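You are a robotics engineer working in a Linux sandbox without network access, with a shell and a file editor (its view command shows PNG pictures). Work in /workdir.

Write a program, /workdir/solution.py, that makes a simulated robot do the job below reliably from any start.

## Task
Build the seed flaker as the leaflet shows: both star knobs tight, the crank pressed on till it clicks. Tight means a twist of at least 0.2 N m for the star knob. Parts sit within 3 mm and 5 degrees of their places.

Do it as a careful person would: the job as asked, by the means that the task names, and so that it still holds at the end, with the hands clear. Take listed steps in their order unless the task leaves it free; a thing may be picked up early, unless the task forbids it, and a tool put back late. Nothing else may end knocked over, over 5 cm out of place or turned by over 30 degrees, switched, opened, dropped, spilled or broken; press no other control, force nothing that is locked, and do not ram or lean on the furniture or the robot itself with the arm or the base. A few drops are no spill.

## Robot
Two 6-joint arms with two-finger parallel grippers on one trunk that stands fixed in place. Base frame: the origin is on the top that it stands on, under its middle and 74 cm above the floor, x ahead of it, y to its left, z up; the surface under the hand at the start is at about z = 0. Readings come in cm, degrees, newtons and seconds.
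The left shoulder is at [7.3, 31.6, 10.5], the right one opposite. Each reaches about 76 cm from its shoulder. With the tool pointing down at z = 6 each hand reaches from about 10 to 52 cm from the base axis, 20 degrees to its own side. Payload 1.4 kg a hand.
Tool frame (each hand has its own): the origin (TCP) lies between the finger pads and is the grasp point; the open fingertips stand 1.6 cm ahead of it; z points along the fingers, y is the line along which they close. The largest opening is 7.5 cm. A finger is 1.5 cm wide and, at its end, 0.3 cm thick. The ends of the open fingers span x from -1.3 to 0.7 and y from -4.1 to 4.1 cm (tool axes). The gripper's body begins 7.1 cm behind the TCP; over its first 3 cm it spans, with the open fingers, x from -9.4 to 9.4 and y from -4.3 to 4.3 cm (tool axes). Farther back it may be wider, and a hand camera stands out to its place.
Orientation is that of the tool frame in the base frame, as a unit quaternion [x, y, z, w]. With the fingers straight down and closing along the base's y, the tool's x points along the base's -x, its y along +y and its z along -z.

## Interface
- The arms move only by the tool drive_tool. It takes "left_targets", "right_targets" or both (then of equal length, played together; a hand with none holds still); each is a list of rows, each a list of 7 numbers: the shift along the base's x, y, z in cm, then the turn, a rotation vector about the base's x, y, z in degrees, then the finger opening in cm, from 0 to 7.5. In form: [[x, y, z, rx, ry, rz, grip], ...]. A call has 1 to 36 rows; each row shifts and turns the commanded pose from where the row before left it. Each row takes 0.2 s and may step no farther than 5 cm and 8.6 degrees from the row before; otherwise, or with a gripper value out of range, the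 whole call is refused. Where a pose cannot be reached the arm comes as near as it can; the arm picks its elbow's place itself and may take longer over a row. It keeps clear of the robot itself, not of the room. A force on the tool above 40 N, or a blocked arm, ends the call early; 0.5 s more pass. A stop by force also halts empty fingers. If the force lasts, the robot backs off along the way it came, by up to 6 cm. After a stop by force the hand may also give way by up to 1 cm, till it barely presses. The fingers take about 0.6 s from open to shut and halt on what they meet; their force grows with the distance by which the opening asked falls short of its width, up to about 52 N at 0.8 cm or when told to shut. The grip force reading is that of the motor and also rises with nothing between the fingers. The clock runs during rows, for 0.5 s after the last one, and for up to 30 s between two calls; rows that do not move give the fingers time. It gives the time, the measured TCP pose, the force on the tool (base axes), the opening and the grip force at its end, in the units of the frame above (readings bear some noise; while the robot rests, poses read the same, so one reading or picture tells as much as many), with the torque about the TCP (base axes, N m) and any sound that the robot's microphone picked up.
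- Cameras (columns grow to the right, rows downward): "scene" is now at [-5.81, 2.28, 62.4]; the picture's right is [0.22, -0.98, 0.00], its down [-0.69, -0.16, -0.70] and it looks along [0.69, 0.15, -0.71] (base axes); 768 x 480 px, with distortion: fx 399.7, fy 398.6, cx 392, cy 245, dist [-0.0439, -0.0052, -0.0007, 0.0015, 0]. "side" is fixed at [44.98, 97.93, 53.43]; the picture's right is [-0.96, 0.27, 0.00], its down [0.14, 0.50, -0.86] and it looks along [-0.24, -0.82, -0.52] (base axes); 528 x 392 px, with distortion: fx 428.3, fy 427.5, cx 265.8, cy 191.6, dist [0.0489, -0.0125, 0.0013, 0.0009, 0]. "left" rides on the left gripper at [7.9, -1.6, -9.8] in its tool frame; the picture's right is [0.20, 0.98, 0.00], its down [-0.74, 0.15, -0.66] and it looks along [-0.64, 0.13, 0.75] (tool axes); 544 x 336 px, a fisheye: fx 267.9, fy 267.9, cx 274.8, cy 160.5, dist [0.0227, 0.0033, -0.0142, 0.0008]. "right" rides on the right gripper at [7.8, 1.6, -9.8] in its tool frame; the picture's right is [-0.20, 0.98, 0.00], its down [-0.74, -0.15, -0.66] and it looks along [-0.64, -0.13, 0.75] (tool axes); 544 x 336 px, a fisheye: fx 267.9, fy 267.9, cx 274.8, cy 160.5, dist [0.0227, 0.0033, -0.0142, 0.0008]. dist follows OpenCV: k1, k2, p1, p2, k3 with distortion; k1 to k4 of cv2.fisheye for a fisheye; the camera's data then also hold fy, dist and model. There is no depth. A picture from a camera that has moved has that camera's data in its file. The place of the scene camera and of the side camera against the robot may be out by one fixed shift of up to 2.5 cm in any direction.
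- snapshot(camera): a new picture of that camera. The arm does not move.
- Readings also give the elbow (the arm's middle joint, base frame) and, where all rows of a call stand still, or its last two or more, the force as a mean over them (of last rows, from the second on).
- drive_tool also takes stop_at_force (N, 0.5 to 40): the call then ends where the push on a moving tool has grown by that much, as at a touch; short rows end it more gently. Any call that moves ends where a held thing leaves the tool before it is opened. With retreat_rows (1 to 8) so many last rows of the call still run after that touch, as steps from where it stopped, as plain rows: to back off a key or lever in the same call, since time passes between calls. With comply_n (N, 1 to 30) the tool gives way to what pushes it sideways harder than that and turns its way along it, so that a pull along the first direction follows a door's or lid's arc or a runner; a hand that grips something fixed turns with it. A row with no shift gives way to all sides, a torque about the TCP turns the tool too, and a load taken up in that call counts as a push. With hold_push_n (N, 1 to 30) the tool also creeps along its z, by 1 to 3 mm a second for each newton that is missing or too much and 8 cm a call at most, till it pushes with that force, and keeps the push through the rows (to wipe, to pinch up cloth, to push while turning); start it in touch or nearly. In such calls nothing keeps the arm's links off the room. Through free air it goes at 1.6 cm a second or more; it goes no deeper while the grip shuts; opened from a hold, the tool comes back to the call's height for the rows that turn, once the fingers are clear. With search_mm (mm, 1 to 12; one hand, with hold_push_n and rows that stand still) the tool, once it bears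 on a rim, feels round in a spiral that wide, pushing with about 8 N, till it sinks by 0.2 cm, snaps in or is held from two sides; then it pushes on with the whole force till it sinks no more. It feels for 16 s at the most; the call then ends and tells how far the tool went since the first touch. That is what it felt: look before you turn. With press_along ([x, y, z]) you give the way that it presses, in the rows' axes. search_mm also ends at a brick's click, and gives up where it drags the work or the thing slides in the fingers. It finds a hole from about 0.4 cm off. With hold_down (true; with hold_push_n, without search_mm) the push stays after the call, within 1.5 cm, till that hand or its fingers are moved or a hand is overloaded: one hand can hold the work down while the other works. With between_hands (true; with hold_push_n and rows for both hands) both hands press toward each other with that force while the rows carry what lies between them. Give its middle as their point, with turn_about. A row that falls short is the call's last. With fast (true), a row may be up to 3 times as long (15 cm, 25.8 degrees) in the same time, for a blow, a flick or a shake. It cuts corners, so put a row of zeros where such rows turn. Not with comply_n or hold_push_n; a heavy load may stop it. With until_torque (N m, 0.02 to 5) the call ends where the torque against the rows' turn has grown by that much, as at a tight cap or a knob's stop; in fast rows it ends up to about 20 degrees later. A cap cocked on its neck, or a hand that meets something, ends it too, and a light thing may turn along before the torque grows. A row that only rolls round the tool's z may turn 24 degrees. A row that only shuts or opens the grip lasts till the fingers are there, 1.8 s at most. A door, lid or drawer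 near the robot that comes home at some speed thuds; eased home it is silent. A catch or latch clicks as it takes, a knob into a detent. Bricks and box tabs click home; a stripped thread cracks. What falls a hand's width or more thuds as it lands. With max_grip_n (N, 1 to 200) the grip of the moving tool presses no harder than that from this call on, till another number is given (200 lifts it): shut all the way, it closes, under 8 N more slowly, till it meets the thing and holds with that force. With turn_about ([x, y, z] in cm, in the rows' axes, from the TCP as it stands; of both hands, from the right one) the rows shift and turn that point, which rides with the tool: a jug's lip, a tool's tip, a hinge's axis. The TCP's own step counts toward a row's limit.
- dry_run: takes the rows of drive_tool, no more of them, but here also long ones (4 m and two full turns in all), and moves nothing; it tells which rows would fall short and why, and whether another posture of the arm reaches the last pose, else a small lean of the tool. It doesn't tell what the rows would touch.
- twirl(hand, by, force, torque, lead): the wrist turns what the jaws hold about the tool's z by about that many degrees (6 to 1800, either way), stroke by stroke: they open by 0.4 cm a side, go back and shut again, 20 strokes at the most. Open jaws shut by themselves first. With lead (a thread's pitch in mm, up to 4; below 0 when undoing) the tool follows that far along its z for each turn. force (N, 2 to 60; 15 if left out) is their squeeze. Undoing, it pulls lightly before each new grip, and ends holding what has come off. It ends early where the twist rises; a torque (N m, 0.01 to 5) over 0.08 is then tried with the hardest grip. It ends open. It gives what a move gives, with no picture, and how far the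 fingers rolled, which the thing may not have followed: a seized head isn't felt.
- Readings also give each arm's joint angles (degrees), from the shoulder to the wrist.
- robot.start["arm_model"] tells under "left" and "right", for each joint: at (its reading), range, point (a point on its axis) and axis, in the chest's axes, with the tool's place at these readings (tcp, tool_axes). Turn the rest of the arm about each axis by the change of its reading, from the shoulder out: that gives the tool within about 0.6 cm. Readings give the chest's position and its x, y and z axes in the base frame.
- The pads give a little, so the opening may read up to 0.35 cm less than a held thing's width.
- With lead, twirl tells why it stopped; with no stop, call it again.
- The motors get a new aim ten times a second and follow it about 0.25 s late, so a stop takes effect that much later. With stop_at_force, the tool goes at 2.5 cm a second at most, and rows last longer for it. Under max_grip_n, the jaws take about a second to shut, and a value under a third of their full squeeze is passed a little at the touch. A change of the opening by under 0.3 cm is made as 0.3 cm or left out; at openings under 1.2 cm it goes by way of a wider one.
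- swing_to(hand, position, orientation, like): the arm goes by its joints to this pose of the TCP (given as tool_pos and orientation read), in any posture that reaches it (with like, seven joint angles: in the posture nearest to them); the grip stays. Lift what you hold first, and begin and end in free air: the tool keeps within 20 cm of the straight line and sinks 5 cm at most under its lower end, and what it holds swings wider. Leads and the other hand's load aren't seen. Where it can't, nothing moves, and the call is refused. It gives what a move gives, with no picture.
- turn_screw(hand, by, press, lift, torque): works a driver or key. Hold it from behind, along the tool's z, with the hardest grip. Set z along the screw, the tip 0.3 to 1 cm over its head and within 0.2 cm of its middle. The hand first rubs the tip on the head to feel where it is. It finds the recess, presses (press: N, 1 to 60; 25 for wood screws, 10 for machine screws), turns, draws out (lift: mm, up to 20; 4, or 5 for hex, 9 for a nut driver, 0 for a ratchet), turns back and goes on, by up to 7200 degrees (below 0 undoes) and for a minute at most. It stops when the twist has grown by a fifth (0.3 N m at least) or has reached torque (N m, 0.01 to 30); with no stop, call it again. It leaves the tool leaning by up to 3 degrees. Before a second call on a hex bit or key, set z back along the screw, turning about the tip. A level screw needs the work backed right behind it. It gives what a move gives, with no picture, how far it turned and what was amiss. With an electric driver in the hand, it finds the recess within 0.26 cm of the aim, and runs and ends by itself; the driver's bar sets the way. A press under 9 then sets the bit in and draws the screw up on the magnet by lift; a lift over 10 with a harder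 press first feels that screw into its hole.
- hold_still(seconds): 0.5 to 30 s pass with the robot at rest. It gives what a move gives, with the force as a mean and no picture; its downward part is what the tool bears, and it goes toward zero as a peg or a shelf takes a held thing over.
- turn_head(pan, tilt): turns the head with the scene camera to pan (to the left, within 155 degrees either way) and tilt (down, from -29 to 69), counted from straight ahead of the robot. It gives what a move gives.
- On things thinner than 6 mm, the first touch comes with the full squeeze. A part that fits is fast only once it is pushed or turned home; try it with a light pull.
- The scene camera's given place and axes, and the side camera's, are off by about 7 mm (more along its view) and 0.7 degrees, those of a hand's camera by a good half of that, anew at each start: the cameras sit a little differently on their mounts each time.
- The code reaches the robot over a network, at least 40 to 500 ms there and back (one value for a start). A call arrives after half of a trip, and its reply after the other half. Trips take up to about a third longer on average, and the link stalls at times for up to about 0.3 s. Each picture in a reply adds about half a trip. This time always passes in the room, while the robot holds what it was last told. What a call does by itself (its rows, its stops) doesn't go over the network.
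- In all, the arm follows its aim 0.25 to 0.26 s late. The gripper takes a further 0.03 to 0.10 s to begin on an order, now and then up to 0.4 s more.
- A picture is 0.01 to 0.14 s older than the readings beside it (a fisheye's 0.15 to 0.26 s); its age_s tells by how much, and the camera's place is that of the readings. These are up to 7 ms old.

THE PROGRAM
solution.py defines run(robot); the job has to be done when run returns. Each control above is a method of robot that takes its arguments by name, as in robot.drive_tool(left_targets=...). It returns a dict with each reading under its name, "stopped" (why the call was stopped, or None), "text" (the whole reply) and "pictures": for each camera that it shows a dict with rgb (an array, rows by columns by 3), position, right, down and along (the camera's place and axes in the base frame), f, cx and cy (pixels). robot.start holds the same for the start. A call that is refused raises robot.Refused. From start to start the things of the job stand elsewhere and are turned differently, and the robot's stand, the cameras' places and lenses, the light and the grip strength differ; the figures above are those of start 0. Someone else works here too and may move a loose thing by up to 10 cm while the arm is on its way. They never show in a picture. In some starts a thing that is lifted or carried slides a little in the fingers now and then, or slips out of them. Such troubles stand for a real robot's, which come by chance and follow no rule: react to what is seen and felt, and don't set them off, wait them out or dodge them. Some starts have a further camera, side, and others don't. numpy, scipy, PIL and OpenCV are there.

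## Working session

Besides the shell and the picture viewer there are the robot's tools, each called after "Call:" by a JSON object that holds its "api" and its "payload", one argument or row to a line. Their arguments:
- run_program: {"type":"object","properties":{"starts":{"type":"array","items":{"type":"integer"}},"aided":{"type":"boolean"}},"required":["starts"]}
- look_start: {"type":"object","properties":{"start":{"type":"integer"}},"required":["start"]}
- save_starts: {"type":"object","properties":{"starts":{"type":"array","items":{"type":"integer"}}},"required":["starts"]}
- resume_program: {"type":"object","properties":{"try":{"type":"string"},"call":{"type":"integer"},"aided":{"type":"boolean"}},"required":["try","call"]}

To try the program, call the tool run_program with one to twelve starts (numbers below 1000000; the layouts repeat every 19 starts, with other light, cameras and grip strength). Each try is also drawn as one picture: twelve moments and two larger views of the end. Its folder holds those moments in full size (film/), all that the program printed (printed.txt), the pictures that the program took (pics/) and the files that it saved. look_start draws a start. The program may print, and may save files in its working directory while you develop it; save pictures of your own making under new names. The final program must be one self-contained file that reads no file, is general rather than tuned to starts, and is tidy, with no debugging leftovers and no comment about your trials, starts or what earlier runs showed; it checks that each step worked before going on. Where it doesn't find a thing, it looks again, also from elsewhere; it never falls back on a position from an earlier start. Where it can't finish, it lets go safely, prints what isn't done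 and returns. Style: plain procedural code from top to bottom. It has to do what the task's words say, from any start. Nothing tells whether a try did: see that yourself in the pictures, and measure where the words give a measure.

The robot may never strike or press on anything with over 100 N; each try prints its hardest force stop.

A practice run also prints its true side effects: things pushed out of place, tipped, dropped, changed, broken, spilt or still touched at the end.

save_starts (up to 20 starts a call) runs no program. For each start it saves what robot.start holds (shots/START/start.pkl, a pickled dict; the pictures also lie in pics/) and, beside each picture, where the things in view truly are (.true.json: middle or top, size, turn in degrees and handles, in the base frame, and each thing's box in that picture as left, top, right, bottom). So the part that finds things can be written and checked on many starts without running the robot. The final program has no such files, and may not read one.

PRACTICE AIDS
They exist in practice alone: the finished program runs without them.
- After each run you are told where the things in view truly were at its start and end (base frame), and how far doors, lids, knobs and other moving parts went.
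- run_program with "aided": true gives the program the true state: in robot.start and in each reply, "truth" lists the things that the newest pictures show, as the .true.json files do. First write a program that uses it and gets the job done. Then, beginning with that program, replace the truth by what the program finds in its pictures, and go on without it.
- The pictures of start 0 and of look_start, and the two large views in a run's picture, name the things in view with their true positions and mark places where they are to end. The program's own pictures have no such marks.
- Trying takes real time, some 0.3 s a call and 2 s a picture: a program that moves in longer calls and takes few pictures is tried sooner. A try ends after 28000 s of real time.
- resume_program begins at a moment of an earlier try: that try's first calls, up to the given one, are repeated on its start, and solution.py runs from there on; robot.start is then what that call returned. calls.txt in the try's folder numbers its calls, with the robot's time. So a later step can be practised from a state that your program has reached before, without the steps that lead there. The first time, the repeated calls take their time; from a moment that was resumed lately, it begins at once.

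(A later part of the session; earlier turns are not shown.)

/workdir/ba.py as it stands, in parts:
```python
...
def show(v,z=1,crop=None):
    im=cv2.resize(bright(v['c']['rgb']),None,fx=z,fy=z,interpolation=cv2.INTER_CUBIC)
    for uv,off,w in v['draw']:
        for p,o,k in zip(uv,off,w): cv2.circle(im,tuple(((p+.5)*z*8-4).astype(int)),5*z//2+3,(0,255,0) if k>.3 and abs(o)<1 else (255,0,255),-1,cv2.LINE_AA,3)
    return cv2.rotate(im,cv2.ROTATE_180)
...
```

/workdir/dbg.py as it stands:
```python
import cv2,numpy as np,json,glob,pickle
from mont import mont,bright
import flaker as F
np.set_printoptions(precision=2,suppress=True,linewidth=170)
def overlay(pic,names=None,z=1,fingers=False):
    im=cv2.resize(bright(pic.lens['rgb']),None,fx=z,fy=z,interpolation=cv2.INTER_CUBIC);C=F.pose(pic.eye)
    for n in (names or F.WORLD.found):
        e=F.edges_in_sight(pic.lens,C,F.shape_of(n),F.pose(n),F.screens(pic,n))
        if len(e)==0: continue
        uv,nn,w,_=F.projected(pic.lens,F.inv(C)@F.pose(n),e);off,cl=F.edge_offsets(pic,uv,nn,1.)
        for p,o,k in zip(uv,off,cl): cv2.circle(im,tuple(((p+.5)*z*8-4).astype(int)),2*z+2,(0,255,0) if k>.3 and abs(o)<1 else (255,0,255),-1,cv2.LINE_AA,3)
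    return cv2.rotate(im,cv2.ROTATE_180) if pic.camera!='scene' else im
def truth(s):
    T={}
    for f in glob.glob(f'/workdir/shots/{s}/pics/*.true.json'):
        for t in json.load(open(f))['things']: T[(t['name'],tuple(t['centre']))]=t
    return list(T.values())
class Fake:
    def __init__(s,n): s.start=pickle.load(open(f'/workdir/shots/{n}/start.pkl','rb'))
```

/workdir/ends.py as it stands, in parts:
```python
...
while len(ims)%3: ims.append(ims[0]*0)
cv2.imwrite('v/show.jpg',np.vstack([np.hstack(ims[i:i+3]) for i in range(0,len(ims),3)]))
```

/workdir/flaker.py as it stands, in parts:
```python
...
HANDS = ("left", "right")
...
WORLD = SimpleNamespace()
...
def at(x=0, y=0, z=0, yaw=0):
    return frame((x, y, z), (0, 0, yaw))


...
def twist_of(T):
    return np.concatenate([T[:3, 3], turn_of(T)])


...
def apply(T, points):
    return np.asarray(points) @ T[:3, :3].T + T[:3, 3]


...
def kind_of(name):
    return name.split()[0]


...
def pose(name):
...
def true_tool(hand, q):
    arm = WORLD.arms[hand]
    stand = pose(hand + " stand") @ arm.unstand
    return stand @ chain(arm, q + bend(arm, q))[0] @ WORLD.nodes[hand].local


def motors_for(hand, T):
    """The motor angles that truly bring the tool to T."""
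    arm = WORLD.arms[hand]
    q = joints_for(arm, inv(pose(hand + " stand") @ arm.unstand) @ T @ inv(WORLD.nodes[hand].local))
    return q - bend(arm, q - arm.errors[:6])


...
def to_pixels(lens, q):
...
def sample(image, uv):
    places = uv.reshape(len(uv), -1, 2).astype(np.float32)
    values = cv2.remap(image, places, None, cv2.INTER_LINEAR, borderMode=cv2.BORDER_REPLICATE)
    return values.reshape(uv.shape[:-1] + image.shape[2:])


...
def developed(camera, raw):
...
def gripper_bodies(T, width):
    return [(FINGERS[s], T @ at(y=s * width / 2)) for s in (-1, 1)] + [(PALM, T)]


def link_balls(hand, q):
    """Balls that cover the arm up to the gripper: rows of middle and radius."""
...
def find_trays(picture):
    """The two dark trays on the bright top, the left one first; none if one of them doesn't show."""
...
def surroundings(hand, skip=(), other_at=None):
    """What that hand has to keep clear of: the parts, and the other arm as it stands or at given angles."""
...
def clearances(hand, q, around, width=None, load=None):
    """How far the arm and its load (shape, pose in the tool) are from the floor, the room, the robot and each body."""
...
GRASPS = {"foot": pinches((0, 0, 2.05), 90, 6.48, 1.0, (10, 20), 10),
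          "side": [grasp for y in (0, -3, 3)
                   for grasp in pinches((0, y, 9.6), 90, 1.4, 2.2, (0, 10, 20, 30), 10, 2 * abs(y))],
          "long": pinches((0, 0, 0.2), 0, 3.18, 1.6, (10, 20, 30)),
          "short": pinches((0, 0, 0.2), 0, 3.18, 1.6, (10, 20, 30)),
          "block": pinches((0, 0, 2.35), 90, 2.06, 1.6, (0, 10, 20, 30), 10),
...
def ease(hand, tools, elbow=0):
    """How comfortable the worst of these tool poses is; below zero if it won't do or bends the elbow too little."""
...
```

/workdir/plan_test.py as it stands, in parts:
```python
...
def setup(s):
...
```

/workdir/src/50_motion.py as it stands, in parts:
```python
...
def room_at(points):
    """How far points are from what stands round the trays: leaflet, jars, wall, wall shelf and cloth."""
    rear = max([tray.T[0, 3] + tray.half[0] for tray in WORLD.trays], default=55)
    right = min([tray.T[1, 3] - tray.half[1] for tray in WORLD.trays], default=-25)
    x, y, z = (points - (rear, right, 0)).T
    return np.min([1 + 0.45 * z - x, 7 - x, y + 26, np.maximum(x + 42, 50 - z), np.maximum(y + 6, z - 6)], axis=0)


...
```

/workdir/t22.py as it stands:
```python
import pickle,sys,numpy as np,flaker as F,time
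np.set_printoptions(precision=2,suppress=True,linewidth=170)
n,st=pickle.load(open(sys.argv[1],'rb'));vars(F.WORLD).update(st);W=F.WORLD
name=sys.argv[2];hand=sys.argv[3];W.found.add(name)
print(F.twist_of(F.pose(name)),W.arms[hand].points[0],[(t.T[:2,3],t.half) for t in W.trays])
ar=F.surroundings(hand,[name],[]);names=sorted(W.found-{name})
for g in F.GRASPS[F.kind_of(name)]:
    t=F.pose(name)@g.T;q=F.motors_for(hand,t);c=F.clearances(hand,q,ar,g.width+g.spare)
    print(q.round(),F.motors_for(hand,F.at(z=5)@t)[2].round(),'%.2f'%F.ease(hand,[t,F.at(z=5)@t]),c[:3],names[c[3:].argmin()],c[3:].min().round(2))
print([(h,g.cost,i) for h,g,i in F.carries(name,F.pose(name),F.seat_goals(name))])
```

```bash
cd /workdir; cat src/80_handling.py
```

```text
# ---------------------------------------------------------------------------------------- handling

def glance(hand, names):
    picture = take(hand)
    track_fingers(picture)
    return track_all(picture, names)


def is_held(hand):
    """Whether the part is still between the fingers; if it has slid or swung there, its new pose is taken in."""
    arm, name = WORLD.arms[hand], WORLD.arms[hand].holds
    if abs(arm.width - arm.grasp.width) > max(0.6, 0.3 * arm.grasp.width) or arm.width < 0.05:
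        return False
    picture, tries = take(hand), []
    before = relative(name, hand)
    for swing, slide in product(range(-90, 91, 15), (1, 2.5)):
        T = at(z=1) @ turned(y=swing) @ at(z=-1) @ before
        set_node(name, hand, T, IN_FINGERS * (slide, 1, slide, 1, 1, 1), pose(hand) @ at(z=1))
        merit, fit = evidence(picture, name)
        if fit is not None and fit.good:
            tries.append((merit - abs(swing) / 200 - 0.1 * slide, relative(picture.eye, hand) @ fit.T))
    T = max(tries, key=lambda option: option[0], default=(0, before))[1]
    set_node(name, hand, T, IN_FINGERS, pose(hand) @ at(z=1))
    track(picture, name)
    change = twist_of(inv(arm.grasp.T @ at(z=1)) @ relative(hand, name) @ at(z=1))
    log("in hand", name, change, len(tries))
    if norm(change / (0.7, 0.7, 0.7, 12, 12, 12)) > 1:
        arm.grasp = altered(arm.grasp, T=relative(hand, name), final=arm.grasp.final and kind_of(name) != "knob")
    return bool(tries) or arm.width > 0.25


def move_to(hand, tool):
    """Settles the tool at a pose, by a planned way unless it is close by."""
    goal = reach(hand, tool)
    if sweep(hand, WORLD.arms[hand].q, goal) < 2.5:
        settle(hand, goal)
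    else:
        travel(hand, goal, exact=True)


def go_straight(hand, tool, step=0.8):
    """Moves the tool along a line and eases it in; tells why it stopped, or None."""
    path = [WORLD.arms[hand].q] + straight(hand, pose(hand), tool, step)
    return play(hand, path[1:-1] + [path[-1] + (path[-2] - path[-1]) * share for share in (0.5, 0.2, 0.06, 0, 0)])


def pick(hand, name, grasp):
    """Closes the hand on a part that lies on the top or is held out by the other hand."""
    arm, tool, passed = WORLD.arms[hand], pose(name) @ grasp.T, WORLD.arms[other(hand)].holds == name
    arm.grip = min(7.5, grasp.width + grasp.spare + 1.5 * (not passed))
    height = apply(pose(name), shape_of(name)["points"])[:, 2].max() - tool[2, 3] + 2.8
    before = frame(-4 * tool[:3, 2]) if passed else retreat(tool, height)
    for _ in range(4):
        move_to(hand, before @ pose(name) @ grasp.T)
        seen = [glance(camera, [name])[name] for camera in (HANDS if passed else [hand])]
        if not any(seen) and not passed:
            lose(name, "isn't where it was")
        error = twist_of(inv(before @ pose(name) @ grasp.T) @ pose(hand))
        log("over", name, error)
        if norm(error / (0.4, 0.2, 0.4, 3, 3, 2)) < (0.6 if passed or grasp.spare < 1 else 1):
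            break
    arm.grip = min(7.5, grasp.width + grasp.spare)
    must(go_straight(hand, pose(name) @ grasp.T), f"reaching for the {name}")
    error = twist_of(inv(pose(name) @ grasp.T) @ pose(hand))
    width = set_grip(hand, 0) if norm(error[:3]) < 1.1 else 0
    log("at", name, error, width)
    if not max(grasp.width - 0.6, 0.1) < width < grasp.width + 0.4:
        raise Trouble(f"the fingers didn't close well on the {name}")
    pads = pose(hand) @ at(z=1)
    hand_over(name, hand)
    loosen(name, (0.1, 0.3, 0.1, 2, 1.5, 2.5), pads)
    across = adjoint(inv(grasp.T @ at(z=1)))
    learn(name, hand, inv(grasp.T), across.T @ np.diag([0, 150, 0, 2, 0, 2.0]) @ across)
    arm.holds, arm.grasp = name, grasp


def lift(hand, name, grasp):
    pick(hand, name, grasp)
    must(shift(hand, 3.2 * UP), f"lifting the {name}")


def pass_on(giver, name, grasp, meeting):
    """Holds the part out, and lets the other hand take it over."""
    arm = WORLD.arms[giver]
    park(other(giver))
    travel(giver, reach(giver, meeting @ arm.grasp.T))
    held = arm.grasp
    if not is_held(giver) or arm.grasp is not held:
        raise Trouble(f"the {name} has slipped")
    pick(other(giver), name, grasp)
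    arm.holds, arm.lag = None, TRAILING
    set_grip(giver, arm.width + min(arm.grasp.spare, 1) + 0.15)
    must(shift(giver, -4.5 * pose(giver)[:3, 2], 0.7), f"leaving the {name}")
    park(giver)
    if not is_held(other(giver)):
        raise Trouble(f"the {name} has slipped out")


def release(hand, parent):
    """Notes that the hand's part now rests on the top or, with the foot as parent, in its place."""
    arm = WORLD.arms[hand]
    hand_over(arm.holds, parent)
    if parent:
        WORLD.begun[arm.holds] = hand, arm.seat
    arm.holds, arm.lag = None, TRAILING


def let_go(hand, parent, spare):
    arm, name = WORLD.arms[hand], WORLD.arms[hand].holds
    set_grip(hand, arm.width + spare + 0.15)
    release(hand, parent)
    loosen(name, (0.08, 0.08, 0.1, 1, 1, 1))
    path = straight(hand, pose(hand), retreat(pose(hand), 3.2) @ pose(hand), 0.7)
    must(play(hand, path), f"leaving the {name}")


def lose(name, how):
    WORLD.found.discard(name)
    WORLD.begun.pop(name, None)
    raise Trouble(f"the {name} {how}")


def set_down(hand, name, spot):
    """Stands the part on the top at that pose."""
    move_to(hand, at(z=1.5) @ spot @ inv(relative(name, hand)))
    glance(hand, [name])
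    move_to(hand, at(z=0.8) @ spot @ inv(relative(name, hand)))
    must(go_straight(hand, at(z=-0.4) @ spot @ inv(relative(name, hand))), f"setting down the {name}")
    log("set down", name, twist_of(inv(spot) @ pose(name)))
    rest = laid_flat(pose(name), spot)
    let_go(hand, None, min(1.5, WORLD.arms[hand].grasp.spare))
    set_resting(name, rest, RESTING + SLIDING * 0.25)


def free_spots(name, rest):
    """Groups of poses in which the part could rest so on the top or in a tray, those between the arms first."""
    shape, others = shape_of(name), [(shape_of(part), pose(part)) for part in WORLD.found - {name}]
    taken = np.array([rack[:2] for rack in WORLD.racks] + [(0, 0)] + [arm.points[0, :2] for arm in WORLD.arms.values()])
    room = np.r_[[4.5] * len(WORLD.racks), 8, 10, 10]

    def is_free(spot):
        points = apply(spot, shape["points"])
        floors = floor_under(points[:, None] + corners((-1, 1), (-1, 1), [0]))
        return (np.ptp(floors) == 0 and (norm(points[:, None, :2] - taken, axis=2) > room).all()
                and all(gap(shape, spot, *part) > 2.5 for part in others))

    for point in sorted(corners(np.arange(12, 44, 2.5), np.arange(-30, 50, 2.5), [0]),
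                        key=lambda point: norm(point[:2] - (22, 0))):
        height = floor_under(point[None])[0]
        spots = list(filter(is_free, (at(*point[:2], height, yaw) @ rest for yaw in range(0, 360, 45))))
        if spots:
            yield spots


def put_aside(hand):
    """Sets what the hand holds down on a free spot."""
    name, grasp = WORLD.arms[hand].holds, WORLD.arms[hand].grasp
    for rest in shape_of(name)["rests"]:
        for spots in islice(free_spots(name, rest), 40):
            for _, _, i in carries(name, None, [[spot, at(z=3) @ spot] for spot in spots], [hand], [grasp]):
                return set_down(hand, name, spots[i])
    raise Trouble(f"there is no spot for the {name}")


def take_up(name, goals, known):
    """Lifts the part or one of its like; where no hand can do so usefully, moves it to a better spot."""
    if name not in WORLD.found:
        look_for(name)
    twins = [part for part in sorted(WORLD.found - set(WORLD.seats)) if kind_of(part) == kind_of(name)]
    for twin in sorted(twins,
                       key=lambda part: norm(middle_of(part) - middle_of("foot")) - 99 * (pose(part)[2, 2] > 0.9)):
        exchange(name, twin)
        for hand, grasp in lifts(name, pose(name), goals, known):
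            return lift(hand, name, grasp)
        exchange(name, twin)
    rest = max(shape_of(name)["rests"], key=lambda rest: rest[2, :3] @ pose(name)[2, :3])
    for grasps in (GRASPS[kind_of(name)], rescues(kind_of(name))):
        grasps = list({id(grasp): grasp for _, grasp, _
                       in carries(name, pose(name), [[pose(name)]], grasps=grasps)}.values())
        for spots in islice(free_spots(name, rest), 16 * bool(grasps)):
            for hand, grasp, i in carries(name, pose(name), [[spot, at(z=3) @ spot] for spot in spots], grasps=grasps):
                if (name, spots[i].tobytes()) not in known:
                    known[name, spots[i].tobytes()] = any(lifts(name, spots[i], goals, known))
                if known[name, spots[i].tobytes()]:
                    lift(hand, name, grasp)
                    return set_down(hand, name, spots[i])
    lose(name, "lies where no hand can take it")


def fetch(name):
    """Gets the part into a hand that can bring it to a seat; gives that hand and the seat."""
    goals, known = seat_goals(name), {}
    for _ in range(8):
        hand = next((hand for hand in HANDS if WORLD.arms[hand].holds == name), None)
        if hand is None:
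            take_up(name, goals, known)
            continue
        grasp = WORLD.arms[hand].grasp
        for _, _, i in carries(name, None, goals, [hand], [grasp] * grasp.final):
            return hand, PLACES[name].seats[i]
        way = not grasp.final and pass_for(name, hand, grasp, goals, known)
        if way:
            pass_on(hand, name, *way)
        else:
            put_aside(hand)
    raise Trouble(f"no hand can bring the {name} to its place")


def watch(hand, name, seat, aside):
    """Moves the other hand to where its camera sees the held part and its place."""
    spot, observer = PLACES[name], other(hand)
    hold = inv(relative(name, hand))
    stages = [motors_for(hand, outward(name, out) @ seat_pose(name, seat) @ hold)
              for out in (spot.short, spot.entry + 1.5)]
    mouth = apply(outward(name, spot.entry) @ seat_pose(name, seat), spot.feelers)
    groups = []
    for part in [name] + spot.holders:
        points = apply(pose(part), outline(shape_of(part), 30 * UP)[:, :3])
        groups.append(points[np.argsort(norm(points[:, None] - mouth, axis=2).min(1))[:80:2]])
    _, bodies, balls = robot_screens(observer)
    covers = bodies + part_screens(), balls
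    around = surroundings(observer, other_at=[WORLD.arms[hand].q] + stages)
    q = viewpoint(observer, groups, around, aside, (22, 37), None, covers, 200)
    if q is None:
        q = viewpoint(observer, groups, around, aside, (15, 46), None, covers, 500)
    if q is not None and norm(q - WORLD.arms[observer].q) > 1:
        WORLD.arms[observer].grip = 7.5
        travel(observer, q)
    aside.append(pose(observer + " eye")[:3, 3])


def site_parts(name):
    return {"foot", *PLACES[name].holders, name} | ({"side 1", "side 2", "top"} & set(WORLD.seats))


def entry_stroke(hand, name, seat):
    """The motor angles at which the held part just meets its place, and their change per cm of going in.

    Downward, the shoulder or the elbow does it alone, so that the other joints stay as they are.
    """
    spot, hold = PLACES[name], inv(relative(name, hand))
    target = outward(name, spot.entry) @ seat_pose(name, seat)
    q = reach(hand, target @ hold)
    if not spot.way[2]:
        return q, q - reach(hand, outward(name, 1) @ target @ hold)
    _, points, axes = chain(WORLD.arms[hand], q + WORLD.arms[hand].errors[:6])
    speeds = np.cross(axes, apply(target, spot.feelers.mean(0)) - points)[:4] * RAD
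    inward = speeds @ outward(name, -1)[:3, 3]
    joint = np.argmax(np.abs(inward) / norm(speeds, axis=1) + 0.1 * np.abs(inward))
    return q, np.eye(6)[joint] / inward[joint]


def offsets(hand, name, seat, q):
    """How far the feelers would be out of the seat at these motor angles, and how far aside."""
    spot, back = PLACES[name], inv(pose("foot"))
    errors = (apply(back @ true_tool(hand, q) @ relative(name, hand), spot.feelers)
              - apply(back @ seat_pose(name, seat), spot.feelers))
    out = errors @ spot.way
    return out.mean(), errors - out[:, None] * spot.way


def line_up(hand, name, seat):
    """Settles just before the place until one stroke would take the part in; gives that stroke.

    The joints that pitch and those that swing settle anew only while their share of the error is too large.
    """
    spot, arm, moving = PLACES[name], WORLD.arms[hand], np.ones(6)
    for attempt in range(9):
        q, stroke = entry_stroke(hand, name, seat)
        settle(hand, q - stroke * spot.hover, moving=moving,
               back=BACK_OFF if spot.way[2] else -stroke - np.sign(stroke))
        if attempt == 0:
            for camera in HANDS:
                glance(camera, site_parts(name))
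            q, stroke = entry_stroke(hand, name, seat)
        out = offsets(hand, name, seat, arm.q)[0] - spot.entry
        entry = arm.q + stroke * out
        errors = [np.abs(offsets(hand, name, seat, np.where(group, entry, q))[1]).max()
                  for group in (1, PITCH, 1 - PITCH)]
        log("line", name, "%.2f" % out, offsets(hand, name, seat, entry)[1].mean(0) * 10, np.multiply(errors, 10), moving)
        limit = spot.slack * (0.9 + 0.08 * attempt)
        if errors[0] < limit or out > spot.hover + 0.9:
            break
        bad = np.array(errors[1:]) >= min(0.75 * limit, max(errors[1:]))
        moving = np.where(PITCH, bad[0] or out < 0.08, bad[1]) | (not spot.way[2])
    return stroke * (out + 0.7) * (errors[0] < 0.25)


def come_near(hand, name, seat):
    """Settles in free air before the place; a part that goes in level comes level, and a little high."""
    if PLACES[name].way[2]:
        above = outward(name, PLACES[name].entry + 1.5) @ seat_pose(name, seat)
        return move_to(hand, above @ inv(relative(name, hand)))
    q, stroke = entry_stroke(hand, name, at(z=1.3) @ seat)
    travel(hand, q - stroke * 3.2)
    settle(hand, q - stroke, back=-stroke - np.sign(stroke))


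def enter(hand, name, seat):
    """Brings the held part to its place and starts it in; where it meets the rim, tries a little aside."""
    spot, arm = PLACES[name], WORLD.arms[hand]
    come_near(hand, name, seat)
    seen, grasp = glance(hand, site_parts(name)), arm.grasp
    if not seen[name] and not (is_held(hand) and arm.grasp is grasp):
        raise Trouble(f"the {name} has slipped")
    if seen["foot"] is False and not any(seen[part] for part in set(WORLD.seats) & set(seen)):
        lose("foot", "isn't where it was")
    lag = arm.lag
    aside = [] if spot.way[2] else [pose(hand + " eye")[:3, 3], (outward(name, 30) @ seat_pose(name, seat))[:3, 3]]
    for attempt in range(10):
        spiral = heading(137.5 * (attempt - 2) + 50 * WORLD.mishaps) * 0.06 * np.sqrt(max(attempt - 1, 0))
        watch(hand, name, seat, aside)
        glance(other(hand), site_parts(name))
        if attempt == 0:
            watch(hand, name, seat, aside)
        stroke = line_up(hand, name, frame(spiral[:2] @ np.eye(3)[spot.way == 0]) @ seat)
        start = arm.planned.copy()
        must(play(hand, [start + stroke * share for share in (0.2, 0.4, 0.6, 0.8, 1, 1)]), f"putting in the {name}")
        log("entered", name, "%.2f" % (spot.entry - offsets(hand, name, seat, arm.q)[0]), offsets(hand, name, seat, arm.q)[1].mean(0) * 10)
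        if stroke.any() and spot.entry - offsets(hand, name, seat, arm.q)[0] > spot.bite:
            return
        glance(other(hand), site_parts(name))
        arm.lag = lag
        must(shift(hand, outward(name, 1.2)[:3, 3]), f"drawing back the {name}")
        loosen(name, (0.04, 0.04, 0.04, 0.5, 0.5, 0.5))
        loosen(hand, 1.5 * PLAY)
    raise Trouble(f"the {name} doesn't go in")


def push_home(name, seat):
    """Pushes a part that was let go along its way in, with the shut fingers of the hand that does it best."""
    goal = outward(name, -0.8) @ seat_pose(name, seat)
    for hand, push, _ in carries(name, None, [[seat_pose(name, seat), outward(name, 2.5) @ pose(name)]],
                                 grasps=pushes(name)):
        set_grip(hand, 0)
        move_to(hand, outward(name, 1.5) @ pose(name) @ push.T)
        glance(hand, site_parts(name))
        move_to(hand, outward(name, 1.2) @ pose(name) @ push.T)
        must(go_straight(hand, goal @ push.T, 0.35), f"pushing in the {name}")
        log("pushed", hand, twist_of(inv(seat_pose(name, seat) @ push.T) @ pose(hand)))
        return must(shift(hand, outward(name, 3)[:3, 3] + UP), f"leaving the {name}")


def stands_out(hand, name, seat):
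    """How far a part that was let go in its seat is seen to stand out of it."""
    def suppose(out):
        set_node(name, "foot", inv(pose("foot")) @ outward(name, out) @ seat_pose(name, seat),
                 (0.05, 0.05, 0.05, 0.3, 0.3, 0.5))
        return out

    suppose(0)
    loosen("foot", SLIDING * 0.03)
    seen = [glance(camera, site_parts(name))[name] for camera in HANDS]
    places = [pose(camera + " eye")[:3, 3] for camera in HANDS]
    while not any(seen) and len(seen) < 4:
        picture = go_and_look(hand, [apply(pose(name), shape_of(name)["edges"][::3, :3])], places, (16, 28))
        seen.append(picture and track_all(picture, site_parts(name))[name])
        places.append(pose(hand + " eye")[:3, 3])
    log("seated", name, seen, twist_of(inv(seat_pose(name, seat)) @ pose(name)), twist_of(inv(seat) @ relative(name, "foot")))
    if False in seen and not any(seen):
        picture = take(hand)
        merits = {suppose(out): evidence(picture, name)[0] for out in np.arange(0, PLACES[name].entry, 0.2)}
        if merits[suppose(max(merits, key=merits.get))] <= 0:
            lose(name, "has left its place")
    return (pose(name) - seat_pose(name, seat))[:3, 3] @ outward(name, 1)[:3, 3]


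def check_seat(hand, name, seat):
    """Makes sure that a part sits home."""
    for attempt in range(3):
        if attempt:
            push_home(name, seat)
        if stands_out(hand, name, seat) < 0.22 + 0.04 * attempt:
            WORLD.seats[name] = seat
            return
    del WORLD.begun[name]
    raise Trouble(f"the {name} doesn't sit right")


def put(hand, name, seat):
    """Puts the held part into its seat and lets go."""
    spot, arm = PLACES[name], WORLD.arms[hand]
    enter(hand, name, seat)
    for beyond in (0.4, 1.0):
        goal = outward(name, spot.short or -beyond) @ seat_pose(name, seat) @ inv(relative(name, hand))
        must(go_straight(hand, goal, 0.5), f"putting in the {name}")
        if offsets(hand, name, seat, arm.q)[0] > 1.6 * spot.short + 0.2:
            loosen(name, (0.1, 0.1, 0.2, 1, 1, 1))
            for camera in HANDS:
                glance(camera, site_parts(name))
        log("home", name, "%.2f" % offsets(hand, name, seat, arm.q)[0], offsets(hand, name, seat, arm.q)[1].mean(0) * 10)
        if offsets(hand, name, seat, arm.q)[0] < 1.6 * spot.short + 0.2:
            return let_go(hand, "foot", spot.spare)
    raise Trouble(f"the {name} sticks on its way in")
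```

```bash
cd /workdir; cat plan_test.py; cat leaf.py | head -40
```

```text
import dbg,flaker as F,numpy as np,time,sys
from flaker import *
def setup(s):
    begin(dbg.Fake(s));T=dbg.truth(s);cnt={}
    WORLD.seats={'foot':at()}
    for t in T:
        n=t['name'];k={'flaker foot':'foot','flaker side':'side','guard panel':'panel','bearing block':'block','flaker top':'top','seed hopper':'hopper','hopper lid':'lid','flake drawer':'drawer','star knob':'knob'}.get(n,n)
        x,y,_=t['centre'];z=t['foot_top_z'][0];yaw=t['yaw']
        if 'roller' in k: P=at(x,y+(1.4 if 'long' in k else 0),2,-90)
        elif k=='drawer': P=at(x,y,.4,yaw)@at(y=-3.7)
        else: P=at(x,y,z,yaw)
        if k in('side','panel','block','knob'): cnt[k]=cnt.get(k,0)+1;k+=' %d'%cnt[k]
        set_node(k,None,P);WORLD.found.add(k)
    set_node('knob 2',None,at(y=-6.5)@pose('knob 1'));set_node('crank',None,at(0,13.5)@pose('drawer')@at(z=1.08)@at(-.4,0));WORLD.found|={'knob 2','crank'}
ORDER=["side 1","side 2","short roller","long roller","block 1","block 2","block 3","block 4","panel 1","panel 2","top","knob 1","knob 2","crank","drawer","hopper","lid"]
if __name__=='__main__':
  for s in eval(sys.argv[1]):
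    setup(s);WORLD.trays=find_trays(developed('scene',WORLD.robot.start['pictures']['scene']));f0=twist_of(pose('foot'))[[0,1,5]].round()
    if len(WORLD.trays)<2: print(s,'trays',len(WORLD.trays));continue
    site=site_pose();sl=next(slides(site),None);set_node('foot',None,site);out=[]
    for n in ORDER:
        if n not in WORLD.found: out.append(n+' missing');WORLD.seats[n]=PLACES[n].seats[0];set_node(n,'foot',WORLD.seats[n]);continue
        G=seat_goals(n);o=next(carries(n,pose(n),G),None);rel=''
        if o is None:
            rel='*';o=next((o for y in range(0,360,45) for o in carries(n,at(15,5,pose(n)[2,3]-.4,y),G)),None);rel+='' if any(carries(n,pose(n),[[pose(n)]])) or any(carries(n,(P:=pose(n)),[[P]])) else '!'
        i=0
        if o:
            h,g,i=o;qs=[motors_for(h,T@g.T) for T in G[i]]
            out.append('%s%s:%s%.0f'%(n[:2],rel,h[0],min(joint_margin(h,q) for q in qs)))
        else: out.append(n+' NO')
        WORLD.seats[n]=PLACES[n].seats[i];set_node(n,'foot',WORLD.seats[n])
        if n=='drawer':
            P=[(h,g) for h,g,_ in carries(n,None,[[pose(n),outward(n,6.9)@pose(n)]],grasps=pushes(n))];out.append('push'+''.join(h[0] for h,g in P))
    print(s,f0,twist_of(site)[[0,1,5]].round(),sl and len(sl[1]),'|'.join(out),flush=True)
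import cv2,numpy as np
W=cv2.imread('v/leaf.png')
def crop(x,y,s,g=1.0):
    im=W[y-s:y+s,x-s:x+s]; im=cv2.resize(im,(480,480),interpolation=cv2.INTER_LANCZOS4)
    return cv2.warpAffine((np.clip(im/255.*g,0,1)**.8*255).astype('u1'),cv2.getRotationMatrix2D((240,240),10,1),(480,480))
L=[crop(797,222,55,2.2),crop(1350,218,55,2.3),crop(946,254,52,1.3),crop(1500,243,52,1.3),crop(1305,528,55,2.5),crop(790,540,55,2.3),crop(420,555,58,1.1),crop(1345,892,70,2.3),crop(1355,1275,85,1.8)]
cv2.imwrite('v/leaf2.png',np.vstack([np.hstack(L[i:i+3]) for i in(0,3,6)]))
```

```bash
cd /workdir; python3 - <<'E'
import glob,re
for f in sorted(glob.glob('runs/0[34]*/log.txt')):
    L=[l for l in open(f) if ' look for ' in l or 'TROUBLE' in l or 'CHECK' in l or ' votes' in l]
    # the last 'look for' of a group of 4 at the same call
    prev=None
    from itertools import groupby
    for k,g in groupby(L,key=lambda l:(l.split()[0],' look for ' in l)):
        g=list(g)
        if k[1] and len(g)>=4:
            m=re.match(r'(\d+) look for (.*?) \[.*?\] (\d+) (\S+) (.*)',g[3].strip())
            if m and m[4]!='False': print(f[5:-8],m[1],m[2],m[3],m[4][:4],m[5])
E
```

```text
039_start20 31 block 3 4 1.65 [33.13 47.54  0.37 -0.07 -0.05 91.15]
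039_start22 30 block 4 4 1.67 [25.72 48.41  0.42 -0.12 -0.05 90.61]
039_start22 248 block 4 4 3.03 [ 25.38  50.07   1.45 -75.03  65.28  75.03]
039_start24 273 panel 2 2 1.53 [46.41 57.17  0.4   0.1  -0.09 92.59]
041_start27 32 block 4 4 2.84 [23.42 47.5   1.25  0.38 14.54  7.02]
041_start27 234 block 4 4 3.98 [22.39 47.38  0.41 -0.3  -0.24 93.35]
041_start27 721 drawer 5 5.08 [12.33 -3.47  0.03 -0.25  0.03 -0.18]
041_start29 31 side 1 5 4.90 [ 43.13  44.31   0.4    0.03   0.11 -82.19]
041_start29 43 side 2 5 7.75 [44.02 37.83  0.38  0.01  0.15 97.78]
041_start29 55 panel 2 2 2.07 [44.65 54.42  0.39 -0.13 -0.03 97.82]
041_start29 278 block 3 4 3.37 [34.13 35.32  0.4  -0.09 -0.17 89.48]
041_start32 157 block 1 4 4.08 [32.13 45.42  0.39 -0.09 -0.22 85.92]
042_start35 31 panel 2 2 3.04 [48.05 56.25  0.31  0.09 -0.87 89.94]
042_start36 31 block 4 33 2.69 [ 28.3   55.37   0.42   3.92   0.79 -87.05]
042_start36 54 panel 2 2 1.82 [ 53.32  70.22   0.6   81.53 -45.05 -45.03]
042_start36 319 panel 2 2 1.62 [48.9  66.35  0.4   0.04 -0.13 90.03]
042_start37 779 crank 4 5.36 [ 29.43   7.94   1.51  -0.14  -0.17 -90.3 ]
042_start38 32 block 2 4 1.40 [33.54 36.98  0.4  -0.05 -0.06 86.74]
042_start38 41 block 4 33 5.35 [ 33.51  40.9    0.37 -18.66 -15.35 -85.5 ]
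042_start38 266 block 3 4 4.92 [33.61 42.74  0.36 -0.23 -0.15 88.28]
044_start45 178 block 1 4 4.07 [40.9  49.06  0.37 -0.2  -0.19 80.62]
044_start46 976 hopper 7 2.94 [ 44.84 -19.19   0.44   0.15  -0.46  11.48]
044_start47 33 side 2 61 8.99 [43.04 39.58  0.5  -6.6   6.14 93.27]
044_start47 259 block 4 4 5.80 [28.19 36.52  0.39 -0.12 -0.19 95.74]
044_start48 170 block 1 4 3.66 [ 29.88  33.17   1.21  71.79 -64.99 -64.95]
044_start49 236 block 4 4 4.85 [23.28 36.06  0.4  -0.18 -0.02 85.76]
044_start51 31 side 1 5 5.41 [ 43.37  45.36   0.42  -0.01   0.06 -90.31]
044_start51 55 side 2 61 1.40 [ 36.13 -14.75   5.5  -37.72  69.35 -61.49]
044_start51 71 panel 2 2 3.03 [46.4  55.11  0.41 -0.1   0.03 89.49]
044_start51 153 side 2 5 5.58 [42.66 30.33  0.39  0.4  -0.27 82.86]
044_start51 260 block 2 4 5.96 [31.09 30.85  0.03 -0.05 -0.03 83.15]
044_start51 295 block 3 4 3.88 [25.03 30.72  0.02 -0.    0.05 83.88]
044_start51 357 panel 1 2 3.24 [41.91 46.78  0.4   0.05 -0.08 83.18]
044_start51 393 panel 2 2 2.28 [47.35 46.16  0.39  0.03 -0.11 83.62]
044_start51 405 panel 2 33 2.46 [ 47.42  46.14   6.41 134.12 119.23   1.03]
044_start51 415 panel 2 2 2.42 [47.41 46.13  0.39 -0.03 -0.07 83.71]
044_start51 425 panel 2 2 3.95 [47.42 46.03  0.42  0.04 -0.11 83.39]
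044_start51 435 panel 2 2 1.88 [47.41 46.2   0.39 -0.05 -0.07 83.41]
044_start51 445 panel 2 2 2.66 [47.46 46.1   0.38  0.03 -0.22 83.49]
044_start51 455 panel 2 2 2.39 [47.45 46.12  0.41 -0.06 -0.05 83.56]
044_start51 465 panel 2 2 2.46 [47.45 46.1   0.4   0.02 -0.06 83.47]
```

```bash
cd /workdir; cat > t24.py <<'E'
from plan_test import *
np.set_printoptions(precision=2,suppress=True,linewidth=170)
for s in range(19):
    setup(s);WORLD.trays=find_trays(developed('scene',WORLD.robot.start['pictures']['scene']))
    if len(WORLD.trays)<2: print(s,'trays');continue
    out=[]
    for n in sorted(WORLD.found-{'foot'}):
        best=-9
        for hand in HANDS:
            ar=surroundings(hand,WORLD.found,[])
            for g in GRASPS[kind_of(n)]:
                t=pose(n)@g.T
                if t[2,2]<-0.55 and ease(hand,[t,at(z=5)@t])>0: best=max(best,clearances(hand,motors_for(hand,t),ar,g.width+g.spare)[1])
        if best<2.5: out.append('%s %.1f (%.1f,%.1f,%.0f)'%(n,best,*twist_of(pose(n))[[0,1,5]]))
    print(s,[twist_of(t.T)[[0,1,5]] for t in WORLD.trays],out)
E
python3 t24.py 2>&1 | sed 's/array//g'
```

```text
0 [([38.5, 48. ,  1. ]), ([ 39.5 , -12.75,   0.  ])] []
1 [([36.75, 52.5 ,  3.  ]), ([38.75, -7.  ,  1.  ])] []
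2 [([35.75, 47.75,  1.  ]), ([ 36.25, -13.  ,  -1.  ])] []
3 [([37.  , 52.25,  2.  ]), ([37.5, -9. ,  0. ])] []
4 [([37.25, 52.  ,  1.  ]), ([37.75, -8.25,  0.  ])] []
5 [([35.75, 48.5 ,  2.  ]), ([ 35.75, -12.5 ,  -1.  ])] ['panel 2 2.4 (46.0,55.7,-88)']
6 [([32. , 50.5,  0. ]), ([32.5, -8. ,  0. ])] []
7 [([37.  , 55.75,  0.  ]), ([37.25, -7.  ,  0.  ])] []
8 [([32.75, 53.25,  6.  ]), ([34.25, -6.  ,  0.  ])] []
9 [([38.5 , 48.25,  4.  ]), ([ 39.5 , -12.75,   0.  ])] []
10 [([36.5 , 47.25,  8.  ]), ([ 38.  , -12.25,   0.  ])] []
11 [([36.25, 48.  ,  0.  ]), ([ 37.5 , -11.25,   0.  ])] []
12 [([38.5, 47.5, -1. ]), ([ 39., -11.,   0.])] []
13 [([37. , 48.5,  0. ]), ([ 36.5, -12. ,  -1. ])] ['panel 2 2.0 (47.5,55.2,-90)']
14 [([38.75, 52.75,  0.  ]), ([38.5, -8.5,  0. ])] []
15 [([31.75, 53.5 ,  1.  ]), ([32.5, -7. ,  0. ])] []
16 [([38., 49.,  0.]), ([ 36.75, -13.  ,  -1.  ])] []
17 [([36., 59.,  1.]), ([36.  , -1.75,  0.  ])] ['panel 2 1.7 (47.5,65.2,-90)']
18 [([31.  , 52.25, -1.  ]), ([31.75, -5.75,  0.  ])] []
```

```bash
cd /workdir; cat >> t22.py <<'E'
g=F.GRASPS[F.kind_of(name)][int(sys.argv[4])] if len(sys.argv)>4 else None
if g:
    q=F.motors_for(hand,F.pose(name)@g.T);L=F.link_balls(hand,q)[5:];print(np.c_[L,F.room_at(L[:,:3])-L[:,3]])
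    for s,T in F.gripper_bodies(F.true_tool(hand,q),3):
        P=F.apply(T,s['points']);print(P[F.room_at(P).argmin()],F.room_at(P).min())
E
python3 t22.py runs/044_start51/ck_t393.pkl "panel 2" left 3 | tail -12; sed -n '140,265p' src/50_motion.py
```

```text
[]
[[23.36 33.3  31.77  6.   12.23]
 [29.48 34.47 30.82  6.5  13.48]
 [35.6  35.63 29.86  5.5  17.4 ]
 [41.73 36.8  28.9   5.   11.77]
 [47.85 37.96 27.94  5.    5.65]
 [55.24 39.37 22.1   5.   -1.74]
 [49.51 38.28 20.73  4.5   4.49]
 [49.73 40.53 18.02  4.5   4.27]]
[49.1  45.84  4.25] 5.310882330679395
[45.88 46.24  4.31] 8.562420066781883
[49.89 32.92  4.85] 4.79200880262529
    start, load, dice = WORLD.arms[hand].q, load_of(hand), WORLD.dice
    stops, checked = [start, goal], set()
    rooms = [clearances(hand, q, around, load=load) for q in stops]

    def passable(i, j, need):
        length, done = sweep(hand, stops[i], stops[j]) + 1e-6, min(max(rooms[i].min() - 0.5, 0.7), 3)
        while done < length:
            room = clearances(hand, stops[i] + (stops[j] - stops[i]) * done / length, around, load=load)
            ease_off = 0.12 * (need - 1) * np.array([[done], [length - done]]) - 0.3 / need
            if (room < np.minimum(need, (np.array([rooms[i], rooms[j]]) + ease_off).min(0))).any():
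                return False
            done += max(0.8, room.min())
        return True

    for extra, need in ((0, 3), (24, 3), (60, 3), (60, 2.4), (60, 1.9), (90, 1.4), (150, 1.0)):
        for i in range(extra):
            end = i % 4 // 2
            if i % 2:
                q = start + (goal - start) * np.clip(dice.uniform(-0.5, 1.5), 0, 1)
                q = q + dice.uniform(0.2, 1.3) * dice.normal((0, -14, -14, 5, 0, 0), (12, 12, 14, 14, 6, 12))
            else:
                x, y, up, back = dice.uniform((-14, -14, 0, 0), (14, 14, 10, 8)) * ((i % 3 > 0,) * 2 + (1, i % 5 < 2))
                q = motors_for(hand, at(x, y, up) @ true_tool(hand, stops[end]) @ at(z=-back))
            room = clearances(hand, q, around, load=load) if joint_margin(hand, q) > 2 else np.full(1, -9)
            if (room > (need if i % 2 else np.minimum(need, rooms[end] - 0.1))).all():
                stops.append(q)
                rooms.append(room)
        costs = norm((np.array(stops)[:, None] - np.array(stops)) * (1, 1, 1, 0.7, 0.7, 0.5), axis=2) + 5
        distant = costs > np.sort(costs)[:, min(14, len(stops) - 1), None]
        costs[2:, 2:][(distant & distant.T)[2:, 2:]] = 0
        while True:
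            before, way = dijkstra(costs, indices=1, return_predecessors=True)[1], [0]
            if before[0] < 0:
                break
            while way[-1] != 1:
                way.append(before[way[-1]])
            roads = sorted((sorted(road, key=lambda i: rooms[i].min()) for road in zip(way, way[1:])),
                           key=lambda road: rooms[road[0]].min())
            for road in map(tuple, roads):
                if road not in checked and not passable(*road, need):
                    costs[road] = costs[road[::-1]] = 0
                    break
                checked.add(road)
            else:
                return [stops[i] for i in way], need
    raise Trouble(f"the {hand} arm finds no clear way")


def paced(hand, stops, room):
    """Rows along the stops that start and end gently, and go the slower the less room there is."""
    arm, path, pace = WORLD.arms[hand], [], np.array([3.5, 7.8]) * room / 3
    for a, b in zip(stops, stops[1:]):
        poses = [chain(arm, a + (b - a) * s)[0] for s in np.linspace(0, 1, 5)]
        steps = np.array([twist_of(inv(A) @ B) for A, B in zip(poses, poses[1:])])
        count = int(4 * (norm(steps.reshape(-1, 2, 3), axis=2) / pace).max()) + 1
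        shares = np.r_[0.4, np.arange(count) + 1, count + 0.6, count + 0.8] / (count + 0.8)
        path += [a + (b - a) * s for s in shares]
    return path


def travel(hand, goal, exact=False):
    """Goes to these motor angles by a clear way; exact settles there."""
    end = goal + BACK_OFF if exact else goal
    together, alone = (clearance(hand, end, surroundings(hand, WORLD.found, other_at), load=load_of(hand))
                       for other_at in (None, []))
    if together < alone - 1 and WORLD.arms[other(hand)].holds is None:
        park(other(hand))
    path = paced(hand, *route(hand, end, surroundings(hand)))
    if exact:
        settle(hand, goal, path)
    else:
        must(play(hand, path + [goal] * (1 + 2 * (hand in WORLD.adrift))), "on its way")
        check_arrival(hand, goal)


def check_arrival(hand, goal):
    """The robot's own aim drifts, and is unsure after a call was cut short; a rest in free air tells it again."""
    arm = WORLD.arms[hand]
    miss = sweep(hand, arm.q, goal)
    log("arrived %.1f" % miss)
    if miss > 4:
        raise Trouble(f"the {hand} arm has met something on its way")
    if miss > 1.1 or hand in WORLD.adrift:
        WORLD.adrift.discard(hand)
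        there, meant = chain(arm, arm.q)[0], chain(arm, goal)[0]
        arm.aim = frame((arm.aim + there - meant)[:3, 3], (there @ inv(meant) @ arm.aim)[:3, :3])
        return False
    return True


def settle(hand, goal, lead_in=(), moving=np.ones(6), back=BACK_OFF):
    """Comes to rest at these motor angles, always from the same side, and learns how far the joints trail."""
    arm = WORLD.arms[hand]
    goal = np.where(moving, goal, arm.planned)
    must(play(hand, list(lead_in) + [goal + back * moving * share for share in EASING[bool(len(lead_in)):]]),
         "on its way")
    miss = (arm.q - goal) * moving * (not lead_in or check_arrival(hand, goal))
    arm.lag = np.clip(arm.lag + miss - np.clip(miss * 0.55, -0.13, 0.13), TRAILING - MOST_LAG, TRAILING + MOST_LAG)


def reach(hand, tool):
    """The motor angles for a tool pose, or for one close to it at the joints' limits."""
    q, limits = motors_for(hand, tool), WORLD.arms[hand].limits
    if joint_margin(hand, q) < -LEAST_ELBOW * 0.7:
        raise Trouble(f"the {hand} arm can't reach")
    return np.clip(q, limits[:, 0] + 0.5, limits[:, 1] - 0.5)


def straight(hand, A, B, step=1.0):
    """Motor angles along the straight line from one tool pose to another."""
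    change = twist_of(inv(A) @ B)
    count = int(max(norm(change[:3]) / step, norm(change[3:]) / 4)) + 1
    return [reach(hand, between(A, B, (i + 1) / count)) for i in range(count)]


def shift(hand, by, step=1.0):
    """Moves the tool straight by so much; tells why it stopped, or None."""
    path = straight(hand, pose(hand), frame(by) @ pose(hand), step)
    return play(hand, path + path[-1:])


def park(hand):
    """Swings the arm to its own side, out of the cameras' way."""
    azimuth, out, height = (112, 42, 17) if hand == "left" else (-20, 22, 20)
    point = WORLD.arms[hand].points[0] * (1, 1, 0) + heading(azimuth) * out + height * UP
    travel(hand, motors_for(hand, tool_at(point, azimuth, 25)))
```

```bash
cd /workdir; cat > t25.py <<'E'
from plan_test import *
import cv2
ims=[]
for s in range(19):
    setup(s);p=developed('scene',WORLD.robot.start['pictures']['scene']);WORLD.trays=find_trays(p)
    rear=max(t.T[0,3]+t.half[0] for t in WORLD.trays)
    xs=np.arange(rear+25,rear-12,-0.2);ys=np.arange(75,-45,-0.2)
    P=np.stack(np.meshgrid(xs,ys,0,indexing='ij'),-1)[:,:,0]
    im=(sample(p.image,to_pixels(p.lens,apply(inv(pose(p.eye)),P)))*255).astype('u1')[...,::-1].copy()
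    for d in (0,7,14): im[int((25-d)/0.2),::3]=(0,0,255)
    cv2.putText(im,str(s),(5,20),0,.7,(255,0,0),2);ims.append(im[:185])
ims+=[ims[0]*0]*2
cv2.imwrite('v/show.jpg',np.vstack([np.hstack(ims[i:i+3]) for i in range(0,21,3)]))
E
python3 t25.py
```

```text
(no output)
```

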